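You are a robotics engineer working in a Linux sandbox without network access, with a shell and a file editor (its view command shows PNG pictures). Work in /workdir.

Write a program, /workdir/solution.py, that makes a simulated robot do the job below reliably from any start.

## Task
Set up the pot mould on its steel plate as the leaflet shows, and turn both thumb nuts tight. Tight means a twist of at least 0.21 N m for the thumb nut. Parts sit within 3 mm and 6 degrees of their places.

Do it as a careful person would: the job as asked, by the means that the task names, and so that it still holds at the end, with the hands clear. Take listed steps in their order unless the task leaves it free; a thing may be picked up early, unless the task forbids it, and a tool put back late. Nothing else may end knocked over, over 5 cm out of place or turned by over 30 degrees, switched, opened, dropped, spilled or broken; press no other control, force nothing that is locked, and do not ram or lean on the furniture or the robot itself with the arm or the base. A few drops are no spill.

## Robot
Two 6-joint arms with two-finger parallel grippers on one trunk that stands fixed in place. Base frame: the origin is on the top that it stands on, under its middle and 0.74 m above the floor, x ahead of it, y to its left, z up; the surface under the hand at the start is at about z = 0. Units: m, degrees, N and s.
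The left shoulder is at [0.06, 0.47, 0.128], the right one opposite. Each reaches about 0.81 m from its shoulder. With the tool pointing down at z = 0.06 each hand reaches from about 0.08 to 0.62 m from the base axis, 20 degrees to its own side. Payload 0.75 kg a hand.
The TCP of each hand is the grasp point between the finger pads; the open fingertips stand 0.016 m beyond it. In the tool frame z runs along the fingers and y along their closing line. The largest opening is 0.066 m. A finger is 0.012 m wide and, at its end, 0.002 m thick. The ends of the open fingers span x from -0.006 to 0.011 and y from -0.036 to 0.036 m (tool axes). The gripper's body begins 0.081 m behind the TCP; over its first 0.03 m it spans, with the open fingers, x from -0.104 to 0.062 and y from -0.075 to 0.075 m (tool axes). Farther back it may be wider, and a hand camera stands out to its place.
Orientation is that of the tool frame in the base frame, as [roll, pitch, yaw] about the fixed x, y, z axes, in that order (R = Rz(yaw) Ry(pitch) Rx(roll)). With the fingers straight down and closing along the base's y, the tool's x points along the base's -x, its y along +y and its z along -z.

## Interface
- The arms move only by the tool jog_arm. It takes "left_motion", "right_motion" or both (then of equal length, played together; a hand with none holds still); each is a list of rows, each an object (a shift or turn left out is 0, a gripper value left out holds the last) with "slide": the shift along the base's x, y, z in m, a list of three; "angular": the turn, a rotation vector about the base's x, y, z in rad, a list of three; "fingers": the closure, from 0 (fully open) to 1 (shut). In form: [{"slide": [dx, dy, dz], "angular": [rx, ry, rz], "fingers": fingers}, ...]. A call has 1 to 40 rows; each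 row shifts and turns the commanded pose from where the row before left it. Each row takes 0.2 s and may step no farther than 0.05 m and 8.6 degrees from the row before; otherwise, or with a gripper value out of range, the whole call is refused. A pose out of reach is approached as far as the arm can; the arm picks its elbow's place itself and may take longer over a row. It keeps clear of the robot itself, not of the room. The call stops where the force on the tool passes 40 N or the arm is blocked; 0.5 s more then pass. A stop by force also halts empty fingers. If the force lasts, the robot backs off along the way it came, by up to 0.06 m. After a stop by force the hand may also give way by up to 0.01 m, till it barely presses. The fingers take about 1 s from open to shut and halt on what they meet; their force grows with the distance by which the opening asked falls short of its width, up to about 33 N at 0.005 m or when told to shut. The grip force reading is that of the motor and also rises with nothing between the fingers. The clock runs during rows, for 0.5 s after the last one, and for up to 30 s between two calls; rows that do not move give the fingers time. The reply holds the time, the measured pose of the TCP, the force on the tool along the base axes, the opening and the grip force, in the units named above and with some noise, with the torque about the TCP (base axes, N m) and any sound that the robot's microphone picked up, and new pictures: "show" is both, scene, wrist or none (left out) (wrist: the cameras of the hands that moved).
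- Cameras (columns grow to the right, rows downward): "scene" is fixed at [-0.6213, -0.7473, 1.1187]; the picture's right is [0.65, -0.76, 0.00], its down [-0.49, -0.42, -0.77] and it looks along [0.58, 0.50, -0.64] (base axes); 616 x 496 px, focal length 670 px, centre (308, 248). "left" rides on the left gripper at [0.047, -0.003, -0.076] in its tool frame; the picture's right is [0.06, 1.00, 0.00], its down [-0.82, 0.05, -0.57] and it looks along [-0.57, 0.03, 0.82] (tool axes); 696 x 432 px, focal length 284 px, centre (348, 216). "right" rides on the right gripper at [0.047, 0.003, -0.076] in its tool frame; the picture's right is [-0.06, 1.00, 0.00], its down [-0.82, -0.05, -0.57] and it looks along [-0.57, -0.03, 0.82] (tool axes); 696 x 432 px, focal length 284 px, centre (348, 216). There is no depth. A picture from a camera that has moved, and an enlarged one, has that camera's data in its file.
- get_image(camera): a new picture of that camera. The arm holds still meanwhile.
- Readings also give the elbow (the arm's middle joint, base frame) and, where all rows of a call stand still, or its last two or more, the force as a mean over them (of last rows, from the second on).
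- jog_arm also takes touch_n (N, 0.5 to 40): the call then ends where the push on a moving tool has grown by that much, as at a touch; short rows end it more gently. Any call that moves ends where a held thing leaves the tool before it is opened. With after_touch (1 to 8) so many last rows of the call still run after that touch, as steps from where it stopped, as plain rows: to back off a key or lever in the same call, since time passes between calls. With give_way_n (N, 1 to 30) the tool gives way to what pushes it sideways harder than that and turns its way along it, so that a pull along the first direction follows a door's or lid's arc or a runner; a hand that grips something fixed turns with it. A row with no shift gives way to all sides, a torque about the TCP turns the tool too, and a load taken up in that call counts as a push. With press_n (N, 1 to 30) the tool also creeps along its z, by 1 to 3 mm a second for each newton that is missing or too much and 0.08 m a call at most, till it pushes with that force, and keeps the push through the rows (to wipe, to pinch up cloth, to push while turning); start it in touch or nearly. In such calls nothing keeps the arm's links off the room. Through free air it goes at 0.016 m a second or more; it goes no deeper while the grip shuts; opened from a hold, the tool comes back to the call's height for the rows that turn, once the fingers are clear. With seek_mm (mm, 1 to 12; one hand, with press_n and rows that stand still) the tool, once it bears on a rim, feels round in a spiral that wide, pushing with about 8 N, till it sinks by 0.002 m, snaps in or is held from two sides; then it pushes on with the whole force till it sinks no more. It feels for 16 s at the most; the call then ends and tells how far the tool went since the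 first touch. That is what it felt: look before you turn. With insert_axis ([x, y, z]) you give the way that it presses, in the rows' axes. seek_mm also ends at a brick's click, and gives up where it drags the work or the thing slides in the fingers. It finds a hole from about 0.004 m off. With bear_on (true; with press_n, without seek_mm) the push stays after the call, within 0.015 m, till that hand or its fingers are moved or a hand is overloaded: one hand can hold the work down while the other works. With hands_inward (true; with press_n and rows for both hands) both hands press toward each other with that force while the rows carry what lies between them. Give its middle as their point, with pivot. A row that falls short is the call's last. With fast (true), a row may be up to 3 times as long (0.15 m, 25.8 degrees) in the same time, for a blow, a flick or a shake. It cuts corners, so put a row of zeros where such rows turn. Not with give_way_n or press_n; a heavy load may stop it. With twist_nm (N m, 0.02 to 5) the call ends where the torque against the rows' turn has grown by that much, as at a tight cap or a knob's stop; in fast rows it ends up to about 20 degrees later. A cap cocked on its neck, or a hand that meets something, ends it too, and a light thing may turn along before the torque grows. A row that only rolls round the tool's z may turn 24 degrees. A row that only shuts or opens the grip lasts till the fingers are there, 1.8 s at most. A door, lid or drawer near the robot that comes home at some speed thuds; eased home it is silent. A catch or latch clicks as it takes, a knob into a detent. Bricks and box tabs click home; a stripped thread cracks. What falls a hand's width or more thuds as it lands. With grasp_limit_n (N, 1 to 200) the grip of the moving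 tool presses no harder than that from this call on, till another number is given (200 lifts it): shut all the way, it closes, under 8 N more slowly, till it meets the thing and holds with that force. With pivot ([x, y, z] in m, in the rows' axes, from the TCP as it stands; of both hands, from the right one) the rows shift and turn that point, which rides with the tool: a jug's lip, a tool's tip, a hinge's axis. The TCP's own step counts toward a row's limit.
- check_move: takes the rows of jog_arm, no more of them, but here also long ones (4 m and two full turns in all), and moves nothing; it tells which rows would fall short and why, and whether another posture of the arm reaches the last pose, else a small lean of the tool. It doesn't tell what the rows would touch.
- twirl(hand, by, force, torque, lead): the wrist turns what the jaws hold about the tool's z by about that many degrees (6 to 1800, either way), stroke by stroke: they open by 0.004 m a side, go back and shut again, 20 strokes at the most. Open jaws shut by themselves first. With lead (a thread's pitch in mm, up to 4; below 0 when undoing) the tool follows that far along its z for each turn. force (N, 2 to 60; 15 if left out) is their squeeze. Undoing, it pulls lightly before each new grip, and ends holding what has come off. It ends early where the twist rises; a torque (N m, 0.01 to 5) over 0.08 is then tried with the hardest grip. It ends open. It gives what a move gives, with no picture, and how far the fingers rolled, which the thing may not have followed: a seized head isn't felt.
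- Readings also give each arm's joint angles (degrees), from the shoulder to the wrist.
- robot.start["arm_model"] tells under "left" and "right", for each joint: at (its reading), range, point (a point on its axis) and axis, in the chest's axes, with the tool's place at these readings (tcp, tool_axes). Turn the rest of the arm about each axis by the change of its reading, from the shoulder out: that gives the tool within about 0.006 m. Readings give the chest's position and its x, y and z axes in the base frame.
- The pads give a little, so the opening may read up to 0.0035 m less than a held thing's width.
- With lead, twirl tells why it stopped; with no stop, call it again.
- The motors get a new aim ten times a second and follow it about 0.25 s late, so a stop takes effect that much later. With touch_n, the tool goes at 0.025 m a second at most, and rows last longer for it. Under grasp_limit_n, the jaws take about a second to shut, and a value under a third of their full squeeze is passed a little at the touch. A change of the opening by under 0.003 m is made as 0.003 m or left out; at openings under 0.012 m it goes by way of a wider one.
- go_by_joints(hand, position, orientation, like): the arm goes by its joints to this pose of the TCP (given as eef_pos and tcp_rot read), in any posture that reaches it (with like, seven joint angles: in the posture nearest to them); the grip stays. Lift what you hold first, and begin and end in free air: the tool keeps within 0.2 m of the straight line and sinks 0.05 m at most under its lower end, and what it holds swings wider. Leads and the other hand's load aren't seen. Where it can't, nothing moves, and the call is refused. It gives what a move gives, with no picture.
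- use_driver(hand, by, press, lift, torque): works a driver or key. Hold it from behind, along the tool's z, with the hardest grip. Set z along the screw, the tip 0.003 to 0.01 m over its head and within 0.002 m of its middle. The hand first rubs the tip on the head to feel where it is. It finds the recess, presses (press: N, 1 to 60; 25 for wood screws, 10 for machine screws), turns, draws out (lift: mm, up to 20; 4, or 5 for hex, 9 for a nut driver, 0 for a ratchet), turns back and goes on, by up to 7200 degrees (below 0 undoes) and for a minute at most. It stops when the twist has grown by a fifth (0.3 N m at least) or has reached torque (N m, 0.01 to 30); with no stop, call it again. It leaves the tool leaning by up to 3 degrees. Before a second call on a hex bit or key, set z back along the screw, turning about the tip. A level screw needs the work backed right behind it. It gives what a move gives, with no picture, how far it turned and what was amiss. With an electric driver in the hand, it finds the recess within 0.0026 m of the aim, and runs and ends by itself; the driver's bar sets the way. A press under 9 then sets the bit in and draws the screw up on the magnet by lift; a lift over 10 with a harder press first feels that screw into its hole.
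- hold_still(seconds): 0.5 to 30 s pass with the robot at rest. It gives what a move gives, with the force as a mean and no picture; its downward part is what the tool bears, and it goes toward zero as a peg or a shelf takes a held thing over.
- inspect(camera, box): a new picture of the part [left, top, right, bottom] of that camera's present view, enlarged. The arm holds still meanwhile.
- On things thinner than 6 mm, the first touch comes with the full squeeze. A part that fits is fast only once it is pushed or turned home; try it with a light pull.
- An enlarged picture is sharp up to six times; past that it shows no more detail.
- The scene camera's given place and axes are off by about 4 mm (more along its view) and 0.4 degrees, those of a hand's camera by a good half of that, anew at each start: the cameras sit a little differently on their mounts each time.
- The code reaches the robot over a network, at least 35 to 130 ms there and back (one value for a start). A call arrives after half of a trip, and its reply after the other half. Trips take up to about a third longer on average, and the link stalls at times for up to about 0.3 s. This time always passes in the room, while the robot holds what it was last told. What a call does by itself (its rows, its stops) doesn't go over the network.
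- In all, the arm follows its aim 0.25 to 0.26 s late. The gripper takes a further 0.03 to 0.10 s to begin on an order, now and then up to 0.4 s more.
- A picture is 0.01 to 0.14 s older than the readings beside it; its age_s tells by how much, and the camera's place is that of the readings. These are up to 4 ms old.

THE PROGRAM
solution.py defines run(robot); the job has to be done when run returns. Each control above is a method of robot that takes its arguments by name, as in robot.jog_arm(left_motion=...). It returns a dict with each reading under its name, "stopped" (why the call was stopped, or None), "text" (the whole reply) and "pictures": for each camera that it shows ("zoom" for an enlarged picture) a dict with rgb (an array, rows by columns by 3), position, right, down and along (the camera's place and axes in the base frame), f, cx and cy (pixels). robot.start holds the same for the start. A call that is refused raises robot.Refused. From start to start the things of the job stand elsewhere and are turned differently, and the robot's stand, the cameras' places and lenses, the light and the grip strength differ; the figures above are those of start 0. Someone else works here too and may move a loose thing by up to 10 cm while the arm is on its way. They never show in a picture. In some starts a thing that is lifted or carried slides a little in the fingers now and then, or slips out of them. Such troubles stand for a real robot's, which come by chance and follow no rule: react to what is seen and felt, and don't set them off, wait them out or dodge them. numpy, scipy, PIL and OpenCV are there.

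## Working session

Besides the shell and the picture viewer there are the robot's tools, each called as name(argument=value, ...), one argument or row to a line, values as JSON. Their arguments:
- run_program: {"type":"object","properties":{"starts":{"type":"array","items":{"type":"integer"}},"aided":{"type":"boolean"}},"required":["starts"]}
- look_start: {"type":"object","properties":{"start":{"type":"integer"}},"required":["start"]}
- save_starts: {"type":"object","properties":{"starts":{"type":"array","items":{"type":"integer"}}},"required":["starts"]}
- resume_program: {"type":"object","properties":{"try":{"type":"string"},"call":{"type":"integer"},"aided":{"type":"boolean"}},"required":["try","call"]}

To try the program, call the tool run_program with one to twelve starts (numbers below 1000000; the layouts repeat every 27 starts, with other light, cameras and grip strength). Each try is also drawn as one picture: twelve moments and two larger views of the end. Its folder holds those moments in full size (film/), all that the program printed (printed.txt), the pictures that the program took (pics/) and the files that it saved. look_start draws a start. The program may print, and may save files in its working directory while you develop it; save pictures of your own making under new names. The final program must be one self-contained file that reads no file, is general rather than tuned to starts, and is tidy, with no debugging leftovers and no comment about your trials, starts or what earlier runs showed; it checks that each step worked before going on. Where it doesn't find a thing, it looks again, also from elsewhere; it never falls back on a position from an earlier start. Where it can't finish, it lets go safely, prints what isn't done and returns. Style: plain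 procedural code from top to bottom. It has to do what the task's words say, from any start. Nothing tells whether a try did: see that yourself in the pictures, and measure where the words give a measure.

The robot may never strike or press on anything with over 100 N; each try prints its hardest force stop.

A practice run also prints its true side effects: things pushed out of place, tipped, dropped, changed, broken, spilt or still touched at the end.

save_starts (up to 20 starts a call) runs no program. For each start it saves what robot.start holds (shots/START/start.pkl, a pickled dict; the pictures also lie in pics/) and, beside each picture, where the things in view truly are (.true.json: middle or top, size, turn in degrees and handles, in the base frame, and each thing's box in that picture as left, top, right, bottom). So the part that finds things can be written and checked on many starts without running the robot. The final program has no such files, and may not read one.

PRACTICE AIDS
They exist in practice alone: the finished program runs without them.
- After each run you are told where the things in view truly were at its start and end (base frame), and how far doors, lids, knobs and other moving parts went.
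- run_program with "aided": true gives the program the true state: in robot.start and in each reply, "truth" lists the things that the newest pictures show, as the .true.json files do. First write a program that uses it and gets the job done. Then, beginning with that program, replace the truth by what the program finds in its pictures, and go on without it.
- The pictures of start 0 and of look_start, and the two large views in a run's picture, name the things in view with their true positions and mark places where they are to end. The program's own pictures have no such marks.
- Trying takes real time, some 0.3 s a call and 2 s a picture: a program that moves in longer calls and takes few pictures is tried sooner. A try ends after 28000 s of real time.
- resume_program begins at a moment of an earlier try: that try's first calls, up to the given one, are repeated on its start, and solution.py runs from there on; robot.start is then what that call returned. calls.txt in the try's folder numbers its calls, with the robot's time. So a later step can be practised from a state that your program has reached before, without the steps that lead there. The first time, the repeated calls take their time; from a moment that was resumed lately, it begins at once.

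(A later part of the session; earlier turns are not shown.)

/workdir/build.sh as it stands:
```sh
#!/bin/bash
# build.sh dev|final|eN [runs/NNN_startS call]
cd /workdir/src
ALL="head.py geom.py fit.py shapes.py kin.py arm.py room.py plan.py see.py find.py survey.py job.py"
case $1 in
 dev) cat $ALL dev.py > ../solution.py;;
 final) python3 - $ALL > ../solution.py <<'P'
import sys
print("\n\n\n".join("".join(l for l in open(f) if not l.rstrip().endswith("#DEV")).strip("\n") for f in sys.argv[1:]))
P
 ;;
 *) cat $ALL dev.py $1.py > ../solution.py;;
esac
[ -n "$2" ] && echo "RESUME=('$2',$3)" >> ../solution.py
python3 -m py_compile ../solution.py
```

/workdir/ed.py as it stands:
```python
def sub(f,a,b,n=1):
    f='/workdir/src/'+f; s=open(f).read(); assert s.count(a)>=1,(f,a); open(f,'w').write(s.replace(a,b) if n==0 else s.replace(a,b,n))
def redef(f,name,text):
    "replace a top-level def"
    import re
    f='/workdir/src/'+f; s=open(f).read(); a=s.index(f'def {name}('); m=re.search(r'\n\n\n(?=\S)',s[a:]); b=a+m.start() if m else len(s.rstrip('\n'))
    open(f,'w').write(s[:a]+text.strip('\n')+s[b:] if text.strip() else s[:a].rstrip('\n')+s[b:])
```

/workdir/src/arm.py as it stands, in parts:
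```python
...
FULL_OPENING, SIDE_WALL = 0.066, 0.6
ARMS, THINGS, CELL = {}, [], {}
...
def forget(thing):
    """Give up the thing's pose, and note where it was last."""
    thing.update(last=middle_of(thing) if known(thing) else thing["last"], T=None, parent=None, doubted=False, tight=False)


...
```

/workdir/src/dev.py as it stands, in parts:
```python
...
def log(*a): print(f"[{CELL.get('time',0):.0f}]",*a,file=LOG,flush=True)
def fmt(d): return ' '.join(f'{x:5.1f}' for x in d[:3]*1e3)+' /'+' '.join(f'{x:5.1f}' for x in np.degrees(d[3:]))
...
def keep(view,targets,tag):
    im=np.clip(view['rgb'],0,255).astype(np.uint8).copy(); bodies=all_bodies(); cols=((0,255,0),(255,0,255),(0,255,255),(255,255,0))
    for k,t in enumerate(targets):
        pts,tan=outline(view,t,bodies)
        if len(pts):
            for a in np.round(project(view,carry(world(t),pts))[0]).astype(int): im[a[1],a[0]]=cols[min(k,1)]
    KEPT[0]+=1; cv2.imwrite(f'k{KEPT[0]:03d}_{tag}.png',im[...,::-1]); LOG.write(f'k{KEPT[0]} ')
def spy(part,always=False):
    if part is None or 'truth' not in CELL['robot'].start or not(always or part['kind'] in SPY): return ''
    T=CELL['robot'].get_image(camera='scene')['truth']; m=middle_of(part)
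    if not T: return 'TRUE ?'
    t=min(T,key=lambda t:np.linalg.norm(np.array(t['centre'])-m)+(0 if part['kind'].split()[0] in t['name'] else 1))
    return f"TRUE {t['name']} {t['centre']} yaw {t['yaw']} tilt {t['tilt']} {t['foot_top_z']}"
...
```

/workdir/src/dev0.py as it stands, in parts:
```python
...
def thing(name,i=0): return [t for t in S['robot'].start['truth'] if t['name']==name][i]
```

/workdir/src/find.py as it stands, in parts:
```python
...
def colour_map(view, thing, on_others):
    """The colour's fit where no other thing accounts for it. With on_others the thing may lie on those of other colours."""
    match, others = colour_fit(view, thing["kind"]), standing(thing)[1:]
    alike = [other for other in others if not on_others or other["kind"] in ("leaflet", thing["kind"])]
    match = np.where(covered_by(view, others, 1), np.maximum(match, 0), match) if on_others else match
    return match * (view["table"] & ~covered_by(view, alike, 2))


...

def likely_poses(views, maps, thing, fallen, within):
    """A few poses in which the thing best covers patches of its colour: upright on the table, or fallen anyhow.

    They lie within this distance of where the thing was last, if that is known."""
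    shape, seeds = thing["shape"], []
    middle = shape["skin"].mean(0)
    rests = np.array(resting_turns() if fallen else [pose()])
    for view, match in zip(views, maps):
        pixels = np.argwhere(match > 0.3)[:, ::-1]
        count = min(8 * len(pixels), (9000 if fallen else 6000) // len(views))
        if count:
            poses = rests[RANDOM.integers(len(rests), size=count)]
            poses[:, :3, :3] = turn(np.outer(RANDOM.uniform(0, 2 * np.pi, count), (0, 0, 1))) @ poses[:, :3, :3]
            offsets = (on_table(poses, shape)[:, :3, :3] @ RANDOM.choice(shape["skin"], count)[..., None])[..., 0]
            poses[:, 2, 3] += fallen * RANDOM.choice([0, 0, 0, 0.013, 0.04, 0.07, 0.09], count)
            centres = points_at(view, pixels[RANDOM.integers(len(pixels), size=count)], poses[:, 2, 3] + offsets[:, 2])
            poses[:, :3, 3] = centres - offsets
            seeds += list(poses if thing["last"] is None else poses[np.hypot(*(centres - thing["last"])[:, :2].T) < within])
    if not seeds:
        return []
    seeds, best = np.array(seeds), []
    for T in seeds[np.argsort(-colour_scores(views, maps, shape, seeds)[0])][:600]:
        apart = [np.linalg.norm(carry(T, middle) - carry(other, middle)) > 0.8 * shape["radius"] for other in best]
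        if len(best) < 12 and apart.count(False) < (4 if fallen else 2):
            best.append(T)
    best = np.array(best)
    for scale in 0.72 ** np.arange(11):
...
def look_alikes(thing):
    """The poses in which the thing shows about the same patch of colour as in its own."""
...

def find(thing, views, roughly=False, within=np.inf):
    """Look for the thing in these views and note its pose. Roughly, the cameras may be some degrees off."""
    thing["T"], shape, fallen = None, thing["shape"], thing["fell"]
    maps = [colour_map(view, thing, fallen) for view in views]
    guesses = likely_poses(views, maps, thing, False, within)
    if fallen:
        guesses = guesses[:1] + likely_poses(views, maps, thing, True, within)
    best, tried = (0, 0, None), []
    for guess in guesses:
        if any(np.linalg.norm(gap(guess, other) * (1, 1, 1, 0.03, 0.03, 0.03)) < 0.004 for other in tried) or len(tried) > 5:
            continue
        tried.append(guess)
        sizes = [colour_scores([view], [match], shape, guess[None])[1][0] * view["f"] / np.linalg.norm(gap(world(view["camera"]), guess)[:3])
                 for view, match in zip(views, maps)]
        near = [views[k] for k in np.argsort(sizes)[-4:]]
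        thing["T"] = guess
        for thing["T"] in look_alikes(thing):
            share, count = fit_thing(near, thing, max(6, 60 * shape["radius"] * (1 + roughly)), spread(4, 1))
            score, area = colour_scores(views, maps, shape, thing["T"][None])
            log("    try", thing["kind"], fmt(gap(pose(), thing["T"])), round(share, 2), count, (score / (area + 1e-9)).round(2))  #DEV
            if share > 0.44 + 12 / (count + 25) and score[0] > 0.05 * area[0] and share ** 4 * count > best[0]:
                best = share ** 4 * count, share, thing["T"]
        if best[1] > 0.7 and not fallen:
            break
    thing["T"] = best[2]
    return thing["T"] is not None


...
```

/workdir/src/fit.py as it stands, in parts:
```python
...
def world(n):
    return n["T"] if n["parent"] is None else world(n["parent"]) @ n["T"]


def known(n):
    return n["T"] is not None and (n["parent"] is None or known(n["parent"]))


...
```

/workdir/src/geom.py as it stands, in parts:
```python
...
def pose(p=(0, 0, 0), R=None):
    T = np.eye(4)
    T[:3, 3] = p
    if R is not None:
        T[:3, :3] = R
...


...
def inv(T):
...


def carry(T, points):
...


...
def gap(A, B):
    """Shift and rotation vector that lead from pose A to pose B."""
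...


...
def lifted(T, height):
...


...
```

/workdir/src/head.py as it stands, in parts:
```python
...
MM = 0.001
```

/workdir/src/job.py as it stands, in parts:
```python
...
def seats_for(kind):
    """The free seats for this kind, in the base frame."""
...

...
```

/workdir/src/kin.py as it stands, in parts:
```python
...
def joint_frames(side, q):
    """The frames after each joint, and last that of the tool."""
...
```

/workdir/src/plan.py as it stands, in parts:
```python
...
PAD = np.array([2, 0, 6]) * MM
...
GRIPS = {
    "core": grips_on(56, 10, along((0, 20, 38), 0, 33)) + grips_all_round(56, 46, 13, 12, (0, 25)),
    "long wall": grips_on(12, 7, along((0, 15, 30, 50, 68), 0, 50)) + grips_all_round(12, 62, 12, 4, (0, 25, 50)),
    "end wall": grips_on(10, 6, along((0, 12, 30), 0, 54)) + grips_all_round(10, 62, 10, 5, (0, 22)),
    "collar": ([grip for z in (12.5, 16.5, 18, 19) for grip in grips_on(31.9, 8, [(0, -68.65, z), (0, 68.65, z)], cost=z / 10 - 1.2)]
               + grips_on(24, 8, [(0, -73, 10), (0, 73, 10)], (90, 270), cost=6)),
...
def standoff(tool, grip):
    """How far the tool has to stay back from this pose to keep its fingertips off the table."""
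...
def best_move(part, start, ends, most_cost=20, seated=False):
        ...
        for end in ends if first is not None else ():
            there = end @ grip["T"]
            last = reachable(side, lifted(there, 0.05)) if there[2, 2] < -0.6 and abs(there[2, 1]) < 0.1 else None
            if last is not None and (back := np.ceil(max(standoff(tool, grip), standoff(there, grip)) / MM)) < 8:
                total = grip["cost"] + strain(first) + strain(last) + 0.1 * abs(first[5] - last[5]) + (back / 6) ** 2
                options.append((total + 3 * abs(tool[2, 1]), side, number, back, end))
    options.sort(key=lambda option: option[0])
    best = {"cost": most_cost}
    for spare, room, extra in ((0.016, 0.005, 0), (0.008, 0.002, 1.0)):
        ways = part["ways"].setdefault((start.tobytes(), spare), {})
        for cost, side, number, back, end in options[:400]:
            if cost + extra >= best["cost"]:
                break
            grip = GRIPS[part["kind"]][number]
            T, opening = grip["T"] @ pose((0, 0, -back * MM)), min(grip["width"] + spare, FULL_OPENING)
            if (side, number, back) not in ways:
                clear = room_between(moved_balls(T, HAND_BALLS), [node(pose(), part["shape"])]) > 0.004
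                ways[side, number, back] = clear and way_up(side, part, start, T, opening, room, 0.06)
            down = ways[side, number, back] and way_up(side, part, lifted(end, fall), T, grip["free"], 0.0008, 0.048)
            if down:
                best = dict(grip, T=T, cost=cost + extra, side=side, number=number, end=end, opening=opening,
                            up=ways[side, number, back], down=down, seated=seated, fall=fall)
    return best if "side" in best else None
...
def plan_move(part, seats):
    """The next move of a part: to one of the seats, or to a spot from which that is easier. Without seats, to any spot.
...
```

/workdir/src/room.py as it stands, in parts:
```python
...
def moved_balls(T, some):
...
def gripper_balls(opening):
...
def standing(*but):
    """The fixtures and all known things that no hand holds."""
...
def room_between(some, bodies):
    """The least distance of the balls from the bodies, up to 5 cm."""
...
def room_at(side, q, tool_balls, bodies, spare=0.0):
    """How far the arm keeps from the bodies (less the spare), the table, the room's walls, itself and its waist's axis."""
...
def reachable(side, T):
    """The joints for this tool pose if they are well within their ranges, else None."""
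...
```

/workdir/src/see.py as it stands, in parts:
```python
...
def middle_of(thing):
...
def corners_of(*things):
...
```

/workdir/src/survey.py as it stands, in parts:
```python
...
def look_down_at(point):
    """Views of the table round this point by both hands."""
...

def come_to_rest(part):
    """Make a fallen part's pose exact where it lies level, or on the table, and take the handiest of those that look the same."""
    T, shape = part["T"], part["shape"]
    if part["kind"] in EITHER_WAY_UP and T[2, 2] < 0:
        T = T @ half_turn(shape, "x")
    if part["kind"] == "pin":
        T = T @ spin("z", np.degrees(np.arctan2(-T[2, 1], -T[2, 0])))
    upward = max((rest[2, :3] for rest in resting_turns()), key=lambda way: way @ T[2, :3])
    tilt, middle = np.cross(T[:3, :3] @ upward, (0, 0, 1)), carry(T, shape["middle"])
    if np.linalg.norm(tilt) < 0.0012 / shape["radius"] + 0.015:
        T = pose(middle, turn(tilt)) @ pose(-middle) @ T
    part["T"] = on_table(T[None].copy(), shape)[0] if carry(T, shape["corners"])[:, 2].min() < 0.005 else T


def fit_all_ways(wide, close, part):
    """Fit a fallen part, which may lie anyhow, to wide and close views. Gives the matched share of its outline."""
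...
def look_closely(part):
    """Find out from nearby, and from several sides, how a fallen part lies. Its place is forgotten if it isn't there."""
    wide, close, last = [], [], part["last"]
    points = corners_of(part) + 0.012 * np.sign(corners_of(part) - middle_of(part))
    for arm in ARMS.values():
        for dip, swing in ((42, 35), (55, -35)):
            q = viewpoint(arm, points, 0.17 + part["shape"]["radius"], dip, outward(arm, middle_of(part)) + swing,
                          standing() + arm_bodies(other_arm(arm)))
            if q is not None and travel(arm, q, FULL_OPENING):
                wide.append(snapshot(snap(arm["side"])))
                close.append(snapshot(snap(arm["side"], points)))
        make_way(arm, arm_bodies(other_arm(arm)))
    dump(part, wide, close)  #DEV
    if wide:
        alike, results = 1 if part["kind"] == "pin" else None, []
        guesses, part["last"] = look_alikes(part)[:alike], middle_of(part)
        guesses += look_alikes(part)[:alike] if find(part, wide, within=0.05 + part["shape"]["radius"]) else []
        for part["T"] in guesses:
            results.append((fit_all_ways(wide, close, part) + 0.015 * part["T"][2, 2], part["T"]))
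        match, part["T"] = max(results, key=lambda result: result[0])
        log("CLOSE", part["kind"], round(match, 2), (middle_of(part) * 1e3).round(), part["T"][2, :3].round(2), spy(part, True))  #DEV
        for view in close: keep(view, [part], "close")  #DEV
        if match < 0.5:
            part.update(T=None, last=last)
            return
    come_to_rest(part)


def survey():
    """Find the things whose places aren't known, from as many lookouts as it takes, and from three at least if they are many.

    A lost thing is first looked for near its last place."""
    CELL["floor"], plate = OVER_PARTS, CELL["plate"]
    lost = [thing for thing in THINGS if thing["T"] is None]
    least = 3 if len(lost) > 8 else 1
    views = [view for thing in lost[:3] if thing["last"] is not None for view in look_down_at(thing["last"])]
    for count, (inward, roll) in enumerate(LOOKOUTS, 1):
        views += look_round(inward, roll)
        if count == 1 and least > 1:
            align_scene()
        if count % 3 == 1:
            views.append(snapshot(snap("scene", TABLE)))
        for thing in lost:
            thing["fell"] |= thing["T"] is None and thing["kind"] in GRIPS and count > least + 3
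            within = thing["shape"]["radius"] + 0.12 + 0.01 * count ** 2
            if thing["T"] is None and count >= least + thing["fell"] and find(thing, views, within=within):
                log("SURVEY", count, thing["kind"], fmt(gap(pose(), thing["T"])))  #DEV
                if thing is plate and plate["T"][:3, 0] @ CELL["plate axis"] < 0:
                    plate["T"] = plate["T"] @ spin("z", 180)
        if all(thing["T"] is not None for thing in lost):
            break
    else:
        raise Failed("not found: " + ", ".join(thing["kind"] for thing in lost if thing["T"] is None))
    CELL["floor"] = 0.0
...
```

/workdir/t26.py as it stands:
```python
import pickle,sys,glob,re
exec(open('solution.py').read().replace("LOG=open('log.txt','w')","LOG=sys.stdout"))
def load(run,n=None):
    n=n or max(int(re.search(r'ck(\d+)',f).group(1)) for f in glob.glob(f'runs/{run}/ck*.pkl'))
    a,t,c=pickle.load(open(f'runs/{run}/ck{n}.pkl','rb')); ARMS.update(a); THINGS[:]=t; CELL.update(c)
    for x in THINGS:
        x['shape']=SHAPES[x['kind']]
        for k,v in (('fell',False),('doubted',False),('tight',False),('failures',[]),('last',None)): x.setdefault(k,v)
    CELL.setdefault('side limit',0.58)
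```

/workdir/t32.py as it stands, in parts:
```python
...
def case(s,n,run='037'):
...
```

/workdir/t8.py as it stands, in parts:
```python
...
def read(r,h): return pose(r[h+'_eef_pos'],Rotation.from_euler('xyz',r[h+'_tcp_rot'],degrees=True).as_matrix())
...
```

```bash
cd /workdir && python3 - <<'E'
from ed import *
sub('arm.py','last=middle_of(thing) if known(thing)','last=world(thing) if known(thing)')
sub('find.py','''            seeds += list(poses if thing["last"] is None else poses[np.hypot(*(centres - thing["last"])[:, :2].T) < within])
''','''            seeds += list(poses[np.hypot(*(centres[:, :2] - around[:2]).T) < within])
''')
sub('find.py','''def likely_poses(views, maps, thing, fallen, within):
    """A few poses in which the thing best covers patches of its colour: upright on the table, or fallen anyhow.

    They lie within this distance of where the thing was last, if that is known."""''','''def likely_poses(views, maps, thing, fallen, around, within):
    """A few poses round a point in which the thing best covers patches of its colour: upright on the table, or fallen anyhow."""''')
sub('find.py','''def find(thing, views, roughly=False, within=np.inf):
    """Look for the thing in these views and note its pose. Roughly, the cameras may be some degrees off."""
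    thing["T"], shape, fallen = None, thing["shape"], thing["fell"]
    maps = [colour_map(view, thing, fallen) for view in views]
    guesses = likely_poses(views, maps, thing, False, within)
    if fallen:
        guesses = guesses[:1] + likely_poses(views, maps, thing, True, within)
    best, tried = (0, 0, None), []
    for guess in guesses:
        if any(np.linalg.norm(gap(guess, other) * (1, 1, 1, 0.03, 0.03, 0.03)) < 0.004 for other in tried) or len(tried) > 5:
            continue
        tried.append(guess)
''','''def guesses_for(thing, views, maps, last, within):
    """Up to seven unlike poses to try for the thing, within this distance of its last pose if it had one."""
    area = (np.zeros(3), np.inf) if last is None else (carry(last, thing["shape"]["middle"]), thing["shape"]["radius"] + within)
    poses, guesses = likely_poses(views, maps, thing, False, *area), []
    if thing["fell"]:
        poses = [last] * (last is not None) + poses[:1] + likely_poses(views, maps, thing, True, *area)
    for T in poses:
        if all(np.linalg.norm(gap(T, other) * (1, 1, 1, 0.03, 0.03, 0.03)) > 0.004 for other in guesses):
            guesses.append(T)
    return guesses[:7]


def find(thing, views, roughly=False, within=np.inf):
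    """Look for the thing in these views and note its pose. Roughly, the cameras may be some degrees off."""
    thing["T"], shape, fallen = None, thing["shape"], thing["fell"]
    maps, best = [colour_map(view, thing, fallen) for view in views], (0, 0, None)
    for guess in guesses_for(thing, views, maps, thing["last"], within):
''')
sub('survey.py','''    wide, close, last = [], [], part["last"]
''','''    wide, close, results = [], [], []
''')
s=open('src/survey.py').read()
a=s.index('    if wide:\n        alike'); b=s.index('    come_to_rest(part)\n',a)
s=s[:a]+'''    if wide:
        maps = [colour_map(view, part, True) for view in wide]
        for part["T"] in guesses_for(part, wide, maps, part["T"], 0.05) + [part["last"]] * (part["last"] is not None):
            for part["T"] in look_alikes(part)[:1 if part["kind"] == "pin" else None]:
                results.append((fit_all_ways(wide, close, part) + 0.015 * part["T"][2, 2], part["T"]))
            if max(match for match, _ in results) > 0.75:
                break
        match, part["T"] = max(results, key=lambda result: result[0])
        log("CLOSE", part["kind"], round(match, 2), (middle_of(part) * 1e3).round(), part["T"][2, :3].round(2), spy(part, True))  #DEV
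        for view in close: keep(view, [part], "close")  #DEV
        if match < 0.57:
            part["T"] = None
            return
'''+s[b:]
open('src/survey.py','w').write(s)
sub('survey.py','look_down_at(thing["last"])','look_down_at(carry(thing["last"], thing["shape"]["middle"]))')
sub('survey.py','''            within = thing["shape"]["radius"] + 0.12 + 0.01 * count ** 2
            if thing["T"] is None and count >= least + thing["fell"] and find(thing, views, within=within):''','''            if thing["T"] is None and count >= least + thing["fell"] and find(thing, views, within=0.12 + 0.01 * count ** 2):''')
E
./build.sh dev; cat > t34.py <<'E'
exec(open('t32.py').read().split("if __name__")[0])
import time
for a in sys.argv[1:]:
    s,n=a.split(':'); part,wide,close=case(s,n); t0=time.time(); results=[]; part['last']=None
    maps = [colour_map(view, part, True) for view in wide]
    for part["T"] in guesses_for(part, wide, maps, part["T"], 0.05):
        for part["T"] in look_alikes(part)[:1 if part["kind"] == "pin" else None]:
            results.append((fit_all_ways(wide, close, part) + 0.015 * part["T"][2, 2], part["T"]))
        if max(match for match, _ in results) > 0.75: break
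    match, part["T"] = max(results, key=lambda result: result[0])
    print(a,part['kind'][:4],(middle_of(part)*1e3).round().astype(int),part['T'][2,:3].round(1),round(match,2),len(results),round(time.time()-t0),end=' | ',flush=True)
E
(python3 t34.py 9:334 9:380 9:403 9:426 9:449 9:476 9:499 9:540 9:563 6:1025 11:819 11:938 11:961 2:1191 > v/o1.txt &  python3 t34.py 6:223 6:255 6:448 6:632 11:327 11:353 6:969 6:999 9:687 11:834 2:164 8:194 > v/o2.txt; wait; cat v/o1.txt v/o2.txt | sed 's/  */ /g; s/\[ /[/g; s/-0\. /0 /g; s/0\. /0 /g')
```

```text
9:334 end [277 89 68] [-0.5 -0.8 0.3] 0.3 7 7 | 9:380 end [279 90 66] [-0.7 0.5 -0.4] 0.38 7 6 | 9:403 end [275 86 70] [-0.6 -0.7 0.3] 0.38 7 6 | 9:426 end [291 80 56] [0.1 1. -0.2] 0.28 7 5 | 9:449 end [277 89 67] [-0.8 0.4 -0.4] 0.87 4 4 | 9:476 end [300 67 31] [0 -0.4 0.9] 0.37 7 6 | 9:499 end [278 89 67] [-0.8 -0.4 0.4] 0.85 3 5 | 9:540 end [278 100 46] [0 -0.3 -1. ] 0.81 5 4 | 9:563 end [292 98 31] [0 0.8 -0.6] 0.42 7 6 | 6:1025 end [342 8 59] [0.4 0 0.9] 0.36 7 6 | 11:819 end [274 65 43] [0 -1. -0.1] 0.65 7 6 | 11:938 end [283 27 66] [0 -1. -0.] 0.49 7 7 | 11:961 end [271 76 41] [0 0 -1.] 0.81 7 7 | 2:1191 nut [190 11 11] [0.1 0.2 -1. ] 0.44 42 10 | 6:223 long [194 83 30] [0 0 1.] 0.93 8 8 | 6:255 long [192 83 32] [0 0 1.] 0.91 8 7 | 6:448 long [194 82 29] [0 0 1.] 0.92 8 8 | 6:632 long [192 83 32] [0 0 1.] 0.86 8 8 | 11:327 long [228 9 40] [0 0 -1.] 0.64 28 19 | 11:353 long [228 9 40] [0 0 -1.] 0.7 28 21 | 6:969 long [279 -28 39] [0 0 -1.] 0.66 28 20 | 6:999 long [278 -28 41] [0 0 -1.] 0.62 28 19 | 9:687 long [260 -5 41] [0 -0.3 1. ] 0.65 28 19 | 11:834 long [321 7 40] [0 0 -1.] 0.78 8 7 | 2:164 long [232 142 7] [0 -1. 0.] 0.69 28 21 | 8:194 long [177 137 14] [0 -1. -0.2] 0.62 28 20 | 
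```

```bash
cd /workdir && grep -E "CK|CLOSE" runs/037_start6/log.txt | sed -E 's/k[0-9]+ //g' | awk '{t=substr($1,2)+0; if(t>2520&&t<2530) print}' | cut -c1-60; cat > t35.py <<'E'
exec(open('t26.py').read())
import collections,time
load('037_start6',1183)
part=[t for t in THINGS if t['kind']=='long wall' and t['parent'] is None][0]
print(fmt(gap(pose(),inv(CELL['plate']['T'])@part['T'])),middle_of(part), (carry(inv(CELL['plate']['T']),corners_of(part))*1e3).min(0).round(),(carry(inv(CELL['plate']['T']),corners_of(part))*1e3).max(0).round())
for side in ARMS:
  for n,g in enumerate(GRIPS['long wall']):
    tool=part['T']@g['T']
    if tool[2,2]<-0.55 and reachable(side,lifted(tool,0.05)) is not None and abs(tool[2,2])>0.9:
        back=np.ceil(standoff(tool,g)/MM); T=g['T']@pose((0,0,-back*MM)); q=reachable(side,part['T']@T)
        if q is None: continue
        op=FULL_OPENING
        fr=joint_frames(side,q); b=moved_balls(fr[6],gripper_balls(op))
        print(side,n,(carry(g['T'],PAD)*1e3).round(),round(tool[2,2],2),back,{t.get('kind','fix'):round(room_between(b,[t])*1e3,1) for t in standing(part) if room_between(b,[t])<0.006},round(room_at(side,q,gripper_balls(op),[])*1e3,1))
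E
python3 t35.py | sed 's/np.float64//g; s/  */ /g' | awk 'NR==1||NR%5==0' | head -16
```

```text
[2525] CLOSE long wall 206.6 -27.5  19.8 / 66.1  68.0  72.2 
[2525] CK 1169
[2525] SETBACK no hand can bring the long wall to its seat
[2525] CK 1169Traceback (most recent call last):
  File "/workdir/t35.py", line 3, in <module>
    load('037_start6',1183)
    ~~~~^^^^^^^^^^^^^^^^^^^
  File "<string>", line 5, in load
FileNotFoundError: [Errno 2] No such file or directory: 'runs/037_start6/ck1183.pkl'
```

```bash
cd /workdir && sed -i 's/1183/1169/' t35.py; python3 t35.py | sed 's/np.float64//g; s/  */ /g' | awk 'NR==1||NR%4==0' | head -16
```

```text
 -2.2 119.1 19.8 / 86.7 2.9 3.2 [ 0.23767681 -0.02654859 0.01960801] [-80. 52. 11.] [ 80. 125. 29.]
left 310 [ 0. 4. 31.] -0.98 0.0 {'plate': (0.3), 'bar': (-1.6)} 37.3
left 321 [ 0. 4. 31.] -0.98 0.0 {'plate': (0.3), 'bar': (-1.6)} 37.2
left 332 [25. 4. 31.] -0.98 0.0 {'plate': (0.4), 'bar': (-1.5)} 37.4
left 343 [25. 4. 31.] -0.98 0.0 {'plate': (0.3), 'bar': (-1.6)} 37.3
left 354 [-25. 4. 31.] -0.98 0.0 {'plate': (0.3), 'bar': (-1.6)} 37.2
left 366 [-25. 4. 31.] -0.94 0.0 {'plate': (-0.3), 'bar': (-2.2)} 35.4
left 377 [50. 4. 31.] -0.94 0.0 {'plate': (-0.2), 'bar': (-2.1)} 35.7
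left 387 [50. 4. 31.] -0.98 0.0 {'plate': (0.4), 'bar': (-1.5)} 37.5
left 400 [-50. 4. 31.] -0.94 0.0 {'plate': (1.2), 'bar': (-2.6)} 34.2
right 309 [ 0. 4. 31.] -0.98 0.0 {'plate': (0.5), 'bar': (-1.4)} 37.8
right 319 [ 0. 4. 31.] -1.0 0.0 {'plate': (1.5), 'bar': (-0.3)} 41.0
right 323 [ 0. 4. 31.] -0.94 0.0 {'plate': (-0.6), 'bar': (-2.5)} 34.4
right 333 [25. 4. 31.] -0.94 0.0 {'plate': (-0.3), 'bar': (-2.1)} 35.6
right 343 [25. 4. 31.] -0.98 0.0 {'plate': (0.3), 'bar': (-1.6)} 37.3
right 353 [-25. 4. 31.] -0.98 0.0 {'plate': (0.4), 'bar': (-1.5)} 37.6
```

```bash
cd /workdir && python3 - <<'E'
from ed import *
sub('plan.py','''    for spare, room, extra in ((0.016, 0.005, 0), (0.008, 0.002, 1.0)):
''','''    for spare, room, least_back, extra in ((0.016, 0.005, 0, 0), (0.008, 0.002, 0, 1), (0.008, 0.001, 5, 3))[:2 + part["fell"]]:
''')
sub('plan.py','''            grip = GRIPS[part["kind"]][number]
            T, opening''','''            grip, back = GRIPS[part["kind"]][number], max(back, least_back)
            T, opening''')
E
./build.sh dev; cat > t35.py <<'E'
exec(open('t26.py').read())
import collections,time
load('037_start6',1169)
part=[t for t in THINGS if t['kind']=='long wall' and t['parent'] is None][0]
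t0=time.time(); p=plan_move(part,[]); print(p and (p['side'],p['cost'],p['end'][:3,3],p['end'][2,:3],carry(p['T'],PAD)),time.time()-t0)
t0=time.time(); p=plan_move(part,seats_for('long wall')); print(p and (p['side'],p['cost'],p['end'][:3,3],p['end'][2,:3],carry(p['T'],PAD)),time.time()-t0)
E
python3 t35.py; (python3 t10.py 0 1 2 3 4 5 6 7 8 9 10 11 12 13 > v/o1.txt & python3 t10.py 14 15 16 17 18 19 20 21 22 23 24 25 26 > v/o2.txt; wait; cat v/o1.txt v/o2.txt | cut -c1-150 | head -30)
```

```text
('left', np.float64(9.678562303206558), array([0.119, 0.21 , 0.01 ]), array([0.00000000e+00, 1.00000000e+00, 2.22044605e-16]), array([0.   , 0.009, 0.031])) 12.232832670211792
('left', np.float64(9.678562303206558), array([0.119, 0.21 , 0.01 ]), array([0.00000000e+00, 1.00000000e+00, 2.22044605e-16]), array([0.   , 0.009, 0.031])) 18.00097966194153
0 5s cor:r0/0.1 lon:l10/0.4 lon:l28/1.9 end:l0/0.4 end~:l0/2.9 end:r10/0.3 col:r0/0.5z16w32 bar:l20/1.2 pin:r10/0.2 pin:l28/1.6 nut:l0/0.0 Tl0:330 nut
1 5s cor:r0/0.1 lon:r0/0.1 lon~:l0/3.2 lon:r10/0.6 end:l20/0.9 end~:l0/3.0 end:r10/0.3 col:r0/0.8z16w32 bar:r10/0.3 pin:l20/0.9 pin:l36/2.5 nut:r0/0.0
2 8s cor:r0/0.1 lon:l10/0.4 lon:r36/4.6@30 end:l10/0.2 end:l28/1.9 col:r0/0.6z16w32 bar:l20/3.1@46 pin:l10/0.4 pin:l20/1.1 nut:l10/0.2 Tr0:325 nut:r10
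3 6s cor:r0/0.2 lon:l0/0.0 lon:l0/0.2 end:l0/0.2 end:l36/2.7 col:r0/0.8z16w32 bar:l0/0.1 pin:l0/0.0 pin:l10/0.2 nut:l0/0.0 Tl0:330 nut:r10/0.5 Tr0:325
4 6s cor:r0/0.1 lon:l0/0.2 lon:l10/0.3 end:l0/0.2 end:l36/2.6 col:r0/0.6z16w32 bar:l0/0.2 pin:l0/0.0 pin:l45/3.9 nut:l0/0.0 Tl0:325 nut:r28/1.4 Tr0:32
5 5s cor:r0/0.1 lon:r28/2.0 lon:l36/2.5 end:l28/2.4 end~:l0/2.8 end:r10/0.3 col:r0/0.6z16w32 bar:r0/0.1 pin:l28/1.3 pin:l36/2.9 nut:l10/0.2 Tl0:325 nu
6 5s cor~:l45/7.7@38 cor:r0/0.0 lon:l10/0.3 lon:l20/1.0 end:l0/0.2 end~:l0/2.9 end:r10/0.3 col:r0/0.7z16w32 bar:r0/0.1 pin:l10/0.2 pin:l20/0.8 nut:l0/
7 5s cor:r10/0.3 lon:l20/1.1 lon:l20/1.6 end:l0/0.4 end~:l0/2.8 end:r10/0.3 col:r0/0.5z16w32 bar:r0/0.1 pin:l20/0.7 pin:l28/1.5 nut:l0/0.0 Tl0:330 nut
8 5s cor:r0/0.1 lon:l20/1.3 lon:l28/2.0 end:l20/1.0 end~:l0/2.8 end:r10/0.3 col:r0/0.6z16w32 bar:r0/0.1 pin:l20/0.9 pin:l36/2.3 nut:l10/0.2 Tl0:330 nu
9 7s cor:r0/0.2 lon:l0/0.0 lon:l10/0.4 end:l0/0.2 end:l36/2.9 col:r0/0.5z16w32 bar:l0/0.3 pin:l0/0.0 pin:l10/0.6 nut:l0/0.0 Tl0:325 nut:r0/0.0 Tr0:325
10 5s cor:r0/0.2 lon:l10/0.9 lon:l20/1.4 end:l0/0.2 end~:l0/2.9 end:r10/0.3 col:r0/0.6z16w32 bar:r0/0.1 pin:l20/0.7 pin:l28/1.7 nut:l0/0.0 Tl0:325 nut
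11 6s cor:r0/0.0 lon:l10/0.2 lon~:l20/3.5 lon:l10/0.2 end:l0/0.2 end:l28/1.9 col:r0/0.5z16w32 bar:r10/0.3 pin:l0/0.0 pin:r10/0.5 nut:l0/0.0 Tl0:325 nu
12 9s cor:r0/0.2 lon~:l0/2.6 lon:r0/0.1 lon:l36/5.6@68 end:r20/0.8 end~:l10/3.2 end:r10/0.5 col:r0/0.5z16w32 bar:r20/1.1 pin:r10/0.2 pin:l36/2.9 nut:r
13 4s cor:r0/0.1 lon:l28/1.6 lon:l10/0.4 end:l0/0.3 end~:l0/3.0 end:r10/0.3 col:r0/0.6z16w32 bar:r0/0.1 pin:l10/0.7 pin:l28/1.3 nut:l0/0.1 Tl0:325 nut
14 4s cor:r10/0.2 lon:l20/1.3 lon:l36/2.7 end:l20/1.0 end~:l0/2.9 end:r10/0.3 col:r0/0.6z16w32 bar:r10/0.5 pin:l20/1.3 pin:l36/2.6 nut:l10/0.2 Tl0:330
15 4s cor:r0/0.1 lon:l20/1.7 lon:l28/1.9 end:l10/0.5 end~:l0/2.9 end:r10/0.2 col:r0/0.6z16w32 bar:r0/0.1 pin:l20/0.7 pin:l28/2.1 nut:l0/0.0 Tl0:325 nu
16 13s cor:r0/0.0 lon:l10/0.4 lon:l20/2.0 end:l0/0.2 end~:l20/3.7 end:r10/0.3 col:r0/0.5z16w32 bar:r0/0.1 pin~:l28/3.9 pin:l10/0.2 pin:l28/1.6 nut:r0/
17 7s cor:r0/0.0 lon:l0/0.0 lon:l36/5.0@50 end:l0/0.2 end:l28/1.7 col:r0/0.5z16w32 bar:r0/0.1 pin:l0/0.0 pin:l10/0.2 nut:r28/1.3 Tr0:325 nut:l20/1.7 T
18 5s cor:r0/0.2 lon:r0/0.2 lon:l10/0.8 end:l0/0.3 end~:l0/2.9 end:r10/0.3 col:r0/0.6z16w32 bar:r0/0.1 pin:l20/0.6 pin:l28/1.4 nut:l0/0.0 Tl0:330 nut:
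19 4s cor:r10/0.3 lon:l10/0.5 lon:l28/2.6 end:l10/0.3 end~:l0/2.9 end:r10/0.3 col:r0/0.8z16w32 bar:r10/0.7 pin:l20/0.7 pin:l28/1.7 nut:l10/0.2 Tl0:325
20 7s cor:r10/0.3 lon:r20/1.3 lon~:l0/3.0 lon:r0/0.5 end:r28/2.0 end~:l0/5.8 end:r36/3.2 col:r0/0.5z16w32 bar:r10/0.8 pin~:l0/2.8 pin:r10/0.3 pin~:l10
21 4s cor:r0/0.1 lon:l10/0.6 lon:l28/1.7 end:l0/0.4 end~:l0/2.9 end:r10/0.3 col:r0/0.5z16w32 bar:r0/0.1 pin:l20/0.6 pin:l28/1.4 nut:r0/0.0 Tr0:325 nut
22 7s cor:r0/0.1 lon:l10/0.3 lon~:l28/5.2@30 lon:l0/0.0 end:l0/0.2 end:r36/2.8 col:r0/0.5z16w32 bar:r0/0.0 pin:l0/0.1 pin:l10/0.9 nut:l0/0.0 Tl0:330 n
23 4s cor:r0/0.0 lon:l0/0.3 lon:l36/2.8 end:l0/0.2 end:l20/1.1 col:r0/0.5z16w32 bar:r10/0.3 pin:l10/0.2 pin:l20/1.0 nut:l0/0.0 Tl0:325 nut:l28/1.6 Tr0
24 6s cor:r10/0.3 lon:l10/0.5 lon:l36/4.9@50 end:l10/0.4 end~:l0/2.9 end:r10/0.3 col:r0/0.5z16w32 bar:r10/0.5 pin:l20/0.7 pin:l28/1.3 nut:l0/0.1 Tl0:3
25 5s cor:r0/0.1 lon:l10/0.2 lon:l10/0.6 end:l0/0.2 end:l36/3.1 col:r0/0.5z16w32 bar:l0/0.2 pin:l0/0.0 pin:l10/0.5 nut:l0/0.0 Tl0:325 nut:l28/1.5 Tr0:
26 4s cor:r0/0.1 lon:l10/0.5 lon:r28/2.2 end:l0/0.3 end~:l0/2.9 end:r10/0.3 col:r0/0.6z16w32 bar:r0/0.1 pin:r20/0.8 pin:l28/1.7 nut:l0/0.0 Tl0:325 nut
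```

```bash
cd /workdir && grep -ciE "fail|none|error" v/o1.txt v/o2.txt; awk '{print $NF}' v/o1.txt v/o2.txt | cut -c1-2 | sort | uniq -c; ./build.sh dev
```

```text
v/o1.txt:0
v/o2.txt:0
      4 Tl
     23 Tr
```

run_program(
  starts=[69,70,71,72,73,74,75,76],
)

```text
start 69: the program ran to its end; ended at 1760 s after 876 calls; force stops 0; side effects: none; picture: runs/039_start69/film.png
truly, at the start (base frame, m): mould plate middle [0.355, -0.059, 0.051], turned -75.0 degrees; mould core middle [0.105, -0.152, 0.023], turned -122.0 degrees; long wall middle [0.216, 0.22, 0.031], turned -90.0 degrees; end wall middle [0.334, 0.278, 0.031], turned -114.0 degrees; long wall middle [0.125, 0.194, 0.031], turned -109.0 degrees; end wall middle [0.362, 0.161, 0.031], turned -107.0 degrees; collar middle [0.445, -0.363, 0.006], turned -16.0 degrees; clamp bar middle [0.213, -0.1, 0.007], turned -89.0 degrees; drain pin middle [0.281, 0.254, 0.03], turned -69.0 degrees; drain pin middle [0.262, 0.37, 0.03], turned 150.0 degrees; thumb nut middle [0.276, 0.171, 0.009], turned -140.0 degrees; thumb nut middle [0.328, 0.425, 0.009], turned 113.0 degrees; pin holder middle [0.418, 0.305, 0.011], turned -90.0 degrees; leaflet middle [0.597, 0.209, 0.133], turned -91.0 degrees
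truly, at the end (base frame, m): mould plate middle [0.355, -0.059, 0.051], turned -75.0 degrees; mould core middle [0.355, -0.059, 0.033], turned -75.0 degrees; long wall middle [0.309, -0.071, 0.041], turned -75.0 degrees; end wall middle [0.339, 0.005, 0.041], turned -165.0 degrees; long wall middle [0.402, -0.047, 0.041], turned 105.0 degrees; end wall middle [0.374, -0.122, 0.041], turned -165.0 degrees; collar middle [0.356, -0.059, 0.046], turned 105.0 degrees; clamp bar middle [0.355, -0.058, 0.079], turned -75.0 degrees; drain pin middle [0.349, -0.033, 0.074], turned -86.0 degrees; drain pin middle [0.362, -0.083, 0.074], turned 139.0 degrees; thumb nut middle [0.384, -0.163, 0.095], turned 111.0 degrees; thumb nut middle [0.327, 0.045, 0.095], turned 40.0 degrees; pin holder middle [0.418, 0.305, 0.011], turned -90.0 degrees; leaflet middle [0.597, 0.209, 0.133], turned -91.0 degrees
The mould is set up and both nuts are tight.

start 70: the program ran to its end; ended at 3931 s after 1352 calls; force stops 0; side effects: none; picture: runs/039_start70/film.png
truly, at the start (base frame, m): mould plate middle [0.182, -0.065, 0.051], turned -93.0 degrees; mould core middle [0.046, -0.282, 0.023], turned -90.0 degrees; long wall middle [-0.107, 0.24, 0.031], turned 110.0 degrees; end wall middle [0.084, 0.262, 0.031], turned -87.0 degrees; long wall middle [0.048, 0.192, 0.031], turned 94.0 degrees; end wall middle [0.229, 0.147, 0.031], turned -92.0 degrees; collar middle [0.296, -0.339, 0.006], turned 48.0 degrees; clamp bar middle [-0.128, -0.27, 0.007], turned 113.0 degrees; drain pin middle [0.002, 0.309, 0.03], turned 101.0 degrees; thumb nut middle [0.317, 0.051, 0.009], turned 136.0 degrees; thumb nut middle [0.325, -0.054, 0.009], turned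 51.0 degrees; leaflet middle [0.365, 0.309, 0.133], turned -94.0 degrees; pin holder middle [0.218, 0.305, 0.011], turned -90.0 degrees
truly, at the end (base frame, m): mould plate middle [0.182, -0.065, 0.051], turned -93.0 degrees; mould core middle [0.046, -0.282, 0.023], turned -90.0 degrees; long wall middle [-0.107, 0.24, 0.031], turned 110.0 degrees; end wall middle [0.084, 0.262, 0.031], turned -87.0 degrees; long wall middle [0.048, 0.192, 0.031], turned 94.0 degrees; end wall middle [0.229, 0.147, 0.031], turned -92.0 degrees; collar middle [0.296, -0.339, 0.006], turned 48.0 degrees; clamp bar middle [-0.128, -0.27, 0.007], turned 113.0 degrees; drain pin middle [0.002, 0.309, 0.03], turned 101.0 degrees; thumb nut middle [0.317, 0.051, 0.009], turned 136.0 degrees; thumb nut middle [0.325, -0.054, 0.009], turned 51.0 degrees; leaflet middle [0.365, 0.309, 0.133], turned -94.0 degrees; pin holder middle [0.218, 0.305, 0.011], turned -90.0 degrees
Stopped: not found: long wall
Not done: seat the collar, seat the core, seat the end wall, seat the end wall, seat the bar, seat the long wall, seat the long wall, seat the pin, seat the pin, seat the nut, seat the nut, tighten the nut, tighten the nut

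start 71: the program ran to its end; ended at 2240 s after 982 calls; force stops 0; side effects: none; picture: runs/039_start71/film.png
truly, at the start (base frame, m): mould plate middle [0.243, -0.007, 0.051], turned 86.0 degrees; mould core middle [0.232, -0.244, 0.023], turned -116.0 degrees; long wall middle [0.048, 0.29, 0.031], turned 164.0 degrees; end wall middle [0.157, 0.247, 0.031], turned -105.0 degrees; long wall middle [0.241, 0.271, 0.031], turned -87.0 degrees; end wall middle [0.297, 0.263, 0.031], turned -113.0 degrees; collar middle [0.451, -0.287, 0.006], turned 54.0 degrees; clamp bar middle [0.035, -0.198, 0.007], turned -83.0 degrees; drain pin middle [0.359, 0.129, 0.03], turned -160.0 degrees; drain pin middle [0.372, 0.234, 0.03], turned 21.0 degrees; thumb nut middle [0.189, 0.412, 0.009], turned 164.0 degrees; thumb nut middle [0.484, 0.005, 0.009], turned -152.0 degrees; leaflet middle [0.54, 0.276, 0.133], turned -92.0 degrees; pin holder middle [0.368, 0.355, 0.011], turned -90.0 degrees
truly, at the end (base frame, m): mould plate middle [0.243, -0.007, 0.051], turned 86.0 degrees; mould core middle [0.244, -0.007, 0.033], turned -94.0 degrees; long wall middle [0.291, -0.01, 0.041], turned 86.0 degrees; end wall middle [0.239, -0.072, 0.041], turned 176.0 degrees; long wall middle [0.195, -0.004, 0.041], turned -94.0 degrees; end wall middle [0.247, 0.059, 0.041], turned 176.0 degrees; collar middle [0.243, -0.007, 0.046], turned 86.0 degrees; clamp bar middle [0.244, -0.008, 0.079], turned -94.0 degrees; drain pin middle [0.246, 0.019, 0.074], turned -170.0 degrees; drain pin middle [0.242, -0.033, 0.074], turned 4.0 degrees; thumb nut middle [0.25, 0.101, 0.095], turned 155.0 degrees; thumb nut middle [0.236, -0.115, 0.095],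 turned -160.0 degrees; pin holder middle [0.368, 0.355, 0.011], turned -90.0 degrees; leaflet middle [0.54, 0.276, 0.133], turned -92.0 degrees
The mould is set up and both nuts are tight.

start 72: the program ran to its end; ended at 2385 s after 1159 calls; force stops 0; side effects: none; picture: runs/039_start72/film.png
truly, at the start (base frame, m): mould plate middle [0.338, -0.05, 0.051], turned -90.0 degrees; mould core middle [0.18, -0.232, 0.023], turned -17.0 degrees; long wall middle [0.249, 0.253, 0.031], turned 81.0 degrees; end wall middle [0.337, 0.297, 0.031], turned -94.0 degrees; long wall middle [0.225, 0.027, 0.031], turned 87.0 degrees; end wall middle [0.399, 0.155, 0.031], turned -65.0 degrees; collar middle [0.459, -0.332, 0.006], turned -18.0 degrees; clamp bar middle [0.164, 0.048, 0.007], turned -95.0 degrees; drain pin middle [0.464, 0.101, 0.03], turned 52.0 degrees; drain pin middle [0.343, 0.188, 0.03], turned 152.0 degrees; thumb nut middle [0.301, 0.379, 0.009], turned -90.0 degrees; thumb nut middle [0.524, -0.084, 0.009], turned 75.0 degrees; pin holder middle [0.418, 0.305, 0.011], turned -90.0 degrees; leaflet middle [0.598, 0.247, 0.133], turned -89.0 degrees
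truly, at the end (base frame, m): mould plate middle [0.338, -0.05, 0.051], turned -90.0 degrees; mould core middle [0.338, -0.05, 0.033], turned -90.0 degrees; long wall middle [0.291, -0.049, 0.041], turned -90.0 degrees; end wall middle [0.339, -0.115, 0.041], turned 0.0 degrees; long wall middle [0.386, -0.049, 0.041], turned 90.0 degrees; end wall middle [0.339, 0.017, 0.041], turned 0.0 degrees; collar middle [0.339, -0.05, 0.046], turned 90.0 degrees; clamp bar middle [0.339, -0.05, 0.079], turned -90.0 degrees; drain pin middle [0.338, -0.024, 0.074], turned 30.0 degrees; drain pin middle [0.338, -0.076, 0.074], turned 128.0 degrees; thumb nut middle [0.338, 0.058, 0.095], turned -157.0 degrees; thumb nut middle [0.338, -0.158, 0.095], turned 71.0 degrees; pin holder middle [0.418, 0.305, 0.011], turned -90.0 degrees; leaflet middle [0.598, 0.247, 0.133], turned -89.0 degrees
The mould is set up and both nuts are tight.

start 73: the program ran to its end; ended at 1803 s after 845 calls; force stops 0; side effects: none; picture: runs/039_start73/film.png
truly, at the start (base frame, m): mould plate middle [0.392, -0.015, 0.051], turned -98.0 degrees; mould core middle [0.188, -0.272, 0.023], turned -62.0 degrees; long wall middle [0.132, 0.169, 0.031], turned -6.0 degrees; end wall middle [0.423, 0.27, 0.031], turned -89.0 degrees; long wall middle [0.271, 0.298, 0.031], turned 72.0 degrees; end wall middle [0.364, 0.259, 0.031], turned -60.0 degrees; collar middle [0.429, -0.366, 0.006], turned 101.0 degrees; clamp bar middle [0.248, -0.001, 0.007], turned -93.0 degrees; drain pin middle [0.384, 0.335, 0.03], turned -5.0 degrees; drain pin middle [0.234, 0.429, 0.03], turned -86.0 degrees; thumb nut middle [0.376, 0.384, 0.009], turned 145.0 degrees; thumb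 nut middle [0.565, -0.07, 0.009], turned 70.0 degrees; pin holder middle [0.468, 0.355, 0.011], turned -90.0 degrees; leaflet middle [0.619, 0.371, 0.133], turned -94.0 degrees
truly, at the end (base frame, m): mould plate middle [0.392, -0.015, 0.051], turned -98.0 degrees; mould core middle [0.392, -0.015, 0.033], turned -98.0 degrees; long wall middle [0.344, -0.009, 0.041], turned -98.0 degrees; end wall middle [0.383, -0.081, 0.041], turned 172.0 degrees; long wall middle [0.44, -0.022, 0.041], turned 82.0 degrees; end wall middle [0.401, 0.05, 0.041], turned -8.0 degrees; collar middle [0.392, -0.016, 0.046], turned 82.0 degrees; clamp bar middle [0.393, -0.015, 0.079], turned -98.0 degrees; drain pin middle [0.397, 0.011, 0.074], turned -35.0 degrees; drain pin middle [0.389, -0.041, 0.074], turned -65.0 degrees; thumb nut middle [0.407, 0.092, 0.095], turned 105.0 degrees; thumb nut middle [0.377, -0.122, 0.095], turned 61.0 degrees; pin holder middle [0.468, 0.355, 0.011], turned -90.0 degrees; leaflet middle [0.619, 0.371, 0.133], turned -94.0 degrees
The mould is set up and both nuts are tight.

start 74: the program ran to its end; ended at 1799 s after 846 calls; force stops 0; side effects: none; picture: runs/039_start74/film.png
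truly, at the start (base frame, m): mould plate middle [0.478, -0.096, 0.051], turned 3.0 degrees; mould core middle [0.094, -0.182, 0.023], turned 87.0 degrees; long wall middle [0.216, 0.22, 0.031], turned -90.0 degrees; end wall middle [0.366, 0.214, 0.031], turned -92.0 degrees; long wall middle [0.121, 0.136, 0.031], turned -78.0 degrees; end wall middle [0.416, 0.072, 0.031], turned -122.0 degrees; collar middle [0.385, -0.371, 0.006], turned -34.0 degrees; clamp bar middle [0.212, 0.004, 0.007], turned -85.0 degrees; drain pin middle [0.416, 0.211, 0.03], turned 138.0 degrees; drain pin middle [0.219, 0.346, 0.03], turned -147.0 degrees; thumb nut middle [0.309, 0.031, 0.009], turned -113.0 degrees; thumb nut middle [0.295, 0.159, 0.009], turned 8.0 degrees; pin holder middle [0.418, 0.305, 0.011], turned -90.0 degrees; leaflet middle [0.595, 0.25, 0.133], turned -92.0 degrees
truly, at the end (base frame, m): mould plate middle [0.478, -0.096, 0.051], turned 3.0 degrees; mould core middle [0.478, -0.096, 0.033], turned 4.0 degrees; long wall middle [0.48, -0.143, 0.041], turned 4.0 degrees; end wall middle [0.544, -0.091, 0.041], turned -87.0 degrees; long wall middle [0.476, -0.048, 0.041], turned -177.0 degrees; end wall middle [0.412, -0.099, 0.041], turned -87.0 degrees; collar middle [0.495, -0.027, 0.051], turned 155.0 degrees; clamp bar middle [0.212, 0.004, 0.007], turned -85.0 degrees; drain pin middle [0.416, 0.211, 0.03], turned 138.0 degrees; drain pin middle [0.219, 0.346, 0.03], turned -147.0 degrees; thumb nut middle [0.309, 0.031, 0.009], turned -113.0 degrees; thumb nut middle [0.295, 0.159, 0.009], turned 8.0 degrees; pin holder middle [0.418, 0.305, 0.011], turned -90.0 degrees; leaflet middle [0.595, 0.25, 0.133], turned -92.0 degrees
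Stopped: no hand can bring the collar to its seat
Not done: seat the collar, seat the bar, seat the pin, seat the pin, seat the nut, seat the nut, tighten the nut, tighten the nut

start 75: the program ran to its end; ended at 2922 s after 1312 calls; force stops 129, the hardest at 106 N; side effects: none; picture: runs/039_start75/film.png
truly, at the start (base frame, m): mould plate middle [0.338, -0.05, 0.051], turned -90.0 degrees; mould core middle [0.172, -0.207, 0.023], turned 125.0 degrees; long wall middle [0.175, 0.266, 0.031], turned -18.0 degrees; end wall middle [0.286, 0.287, 0.031], turned -87.0 degrees; long wall middle [0.352, 0.439, 0.031], turned -101.0 degrees; end wall middle [0.321, 0.155, 0.031], turned -97.0 degrees; collar middle [0.482, -0.336, 0.006], turned 8.0 degrees; clamp bar middle [0.17, 0.019, 0.007], turned -82.0 degrees; drain pin middle [0.262, 0.154, 0.03], turned -72.0 degrees; drain pin middle [0.406, 0.132, 0.03], turned 134.0 degrees; thumb nut middle [0.454, 0.2, 0.009], turned 93.0 degrees; thumb nut middle [0.465, -0.156, 0.009], turned -64.0 degrees; pin holder middle [0.418, 0.305, 0.011], turned -90.0 degrees; leaflet middle [0.603, 0.242, 0.133], turned -90.0 degrees
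truly, at the end (base frame, m): mould plate middle [0.338, -0.05, 0.051], turned -90.0 degrees; mould core middle [0.338, -0.049, 0.033], turned 90.0 degrees; long wall middle [0.169, -0.245, 0.008], turned 103.0 degrees; end wall middle [0.091, 0.018, 0.005], turned 106.0 degrees; long wall middle [0.29, -0.05, 0.041], turned -90.0 degrees; end wall middle [0.22, -0.024, 0.005], turned 96.0 degrees; collar middle [0.097, -0.193, 0.015], turned -163.0 degrees; clamp bar middle [0.17, 0.02, 0.007], turned -84.0 degrees; drain pin middle [0.262, 0.154, 0.03], turned -72.0 degrees; drain pin middle [0.406, 0.132, 0.03], turned 134.0 degrees; thumb nut middle [0.454, 0.2, 0.009], turned 93.0 degrees; pin holder middle [0.418, 0.305, 0.011], turned -90.0 degrees; leaflet middle [0.603, 0.242, 0.133], turned -90.0 degrees
Stopped: the right arm finds no clear way
The right arm stays where it is: the right arm finds no clear way
Not done: seat the collar, seat the end wall, seat the end wall, seat the bar, seat the long wall, seat the pin, seat the pin, seat the nut, seat the nut, tighten the nut, tighten the nut

start 76: the program ran to its end; ended at 1777 s after 884 calls; force stops 0; side effects: none; picture: runs/039_start76/film.png
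truly, at the start (base frame, m): mould plate middle [0.28, -0.019, 0.051], turned -87.0 degrees; mould core middle [0.058, -0.196, 0.023], turned 59.0 degrees; long wall middle [0.309, 0.297, 0.031], turned 91.0 degrees; end wall middle [0.243, 0.298, 0.031], turned -103.0 degrees; long wall middle [0.078, 0.305, 0.031], turned -19.0 degrees; end wall middle [0.201, 0.187, 0.031], turned -97.0 degrees; collar middle [0.408, -0.274, 0.006], turned -96.0 degrees; clamp bar middle [0.118, 0.0, 0.007], turned -71.0 degrees; drain pin middle [0.066, 0.225, 0.03], turned 98.0 degrees; drain pin middle [0.415, 0.339, 0.03], turned 154.0 degrees; thumb nut middle [0.346, 0.158, 0.009], turned -24.0 degrees; thumb nut middle [0.464, -0.087, 0.009], turned 49.0 degrees; pin holder middle [0.368, 0.355, 0.011], turned -90.0 degrees; leaflet middle [0.544, 0.3, 0.133], turned -90.0 degrees
truly, at the end (base frame, m): mould plate middle [0.279, -0.019, 0.051], turned -87.0 degrees; mould core middle [0.279, -0.018, 0.033], turned 93.0 degrees; long wall middle [0.327, -0.017, 0.041], turned 93.0 degrees; end wall middle [0.277, 0.047, 0.041], turned -178.0 degrees; long wall middle [0.232, -0.021, 0.041], turned -87.0 degrees; end wall middle [0.282, -0.085, 0.041], turned -178.0 degrees; collar middle [0.28, -0.019, 0.046], turned -87.0 degrees; clamp bar middle [0.279, -0.019, 0.079], turned -87.0 degrees; drain pin middle [0.28, -0.045, 0.074], turned -3.0 degrees; drain pin middle [0.278, 0.007, 0.074], turned 107.0 degrees; thumb nut middle [0.274, 0.089, 0.095], turned -65.0 degrees; thumb nut middle [0.284, -0.127, 0.095], turned 26.0 degrees; pin holder middle [0.368, 0.355, 0.011], turned -90.0 degrees; leaflet middle [0.544, 0.3, 0.133], turned -90.0 degrees
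The mould is set up and both nuts are tight.
```

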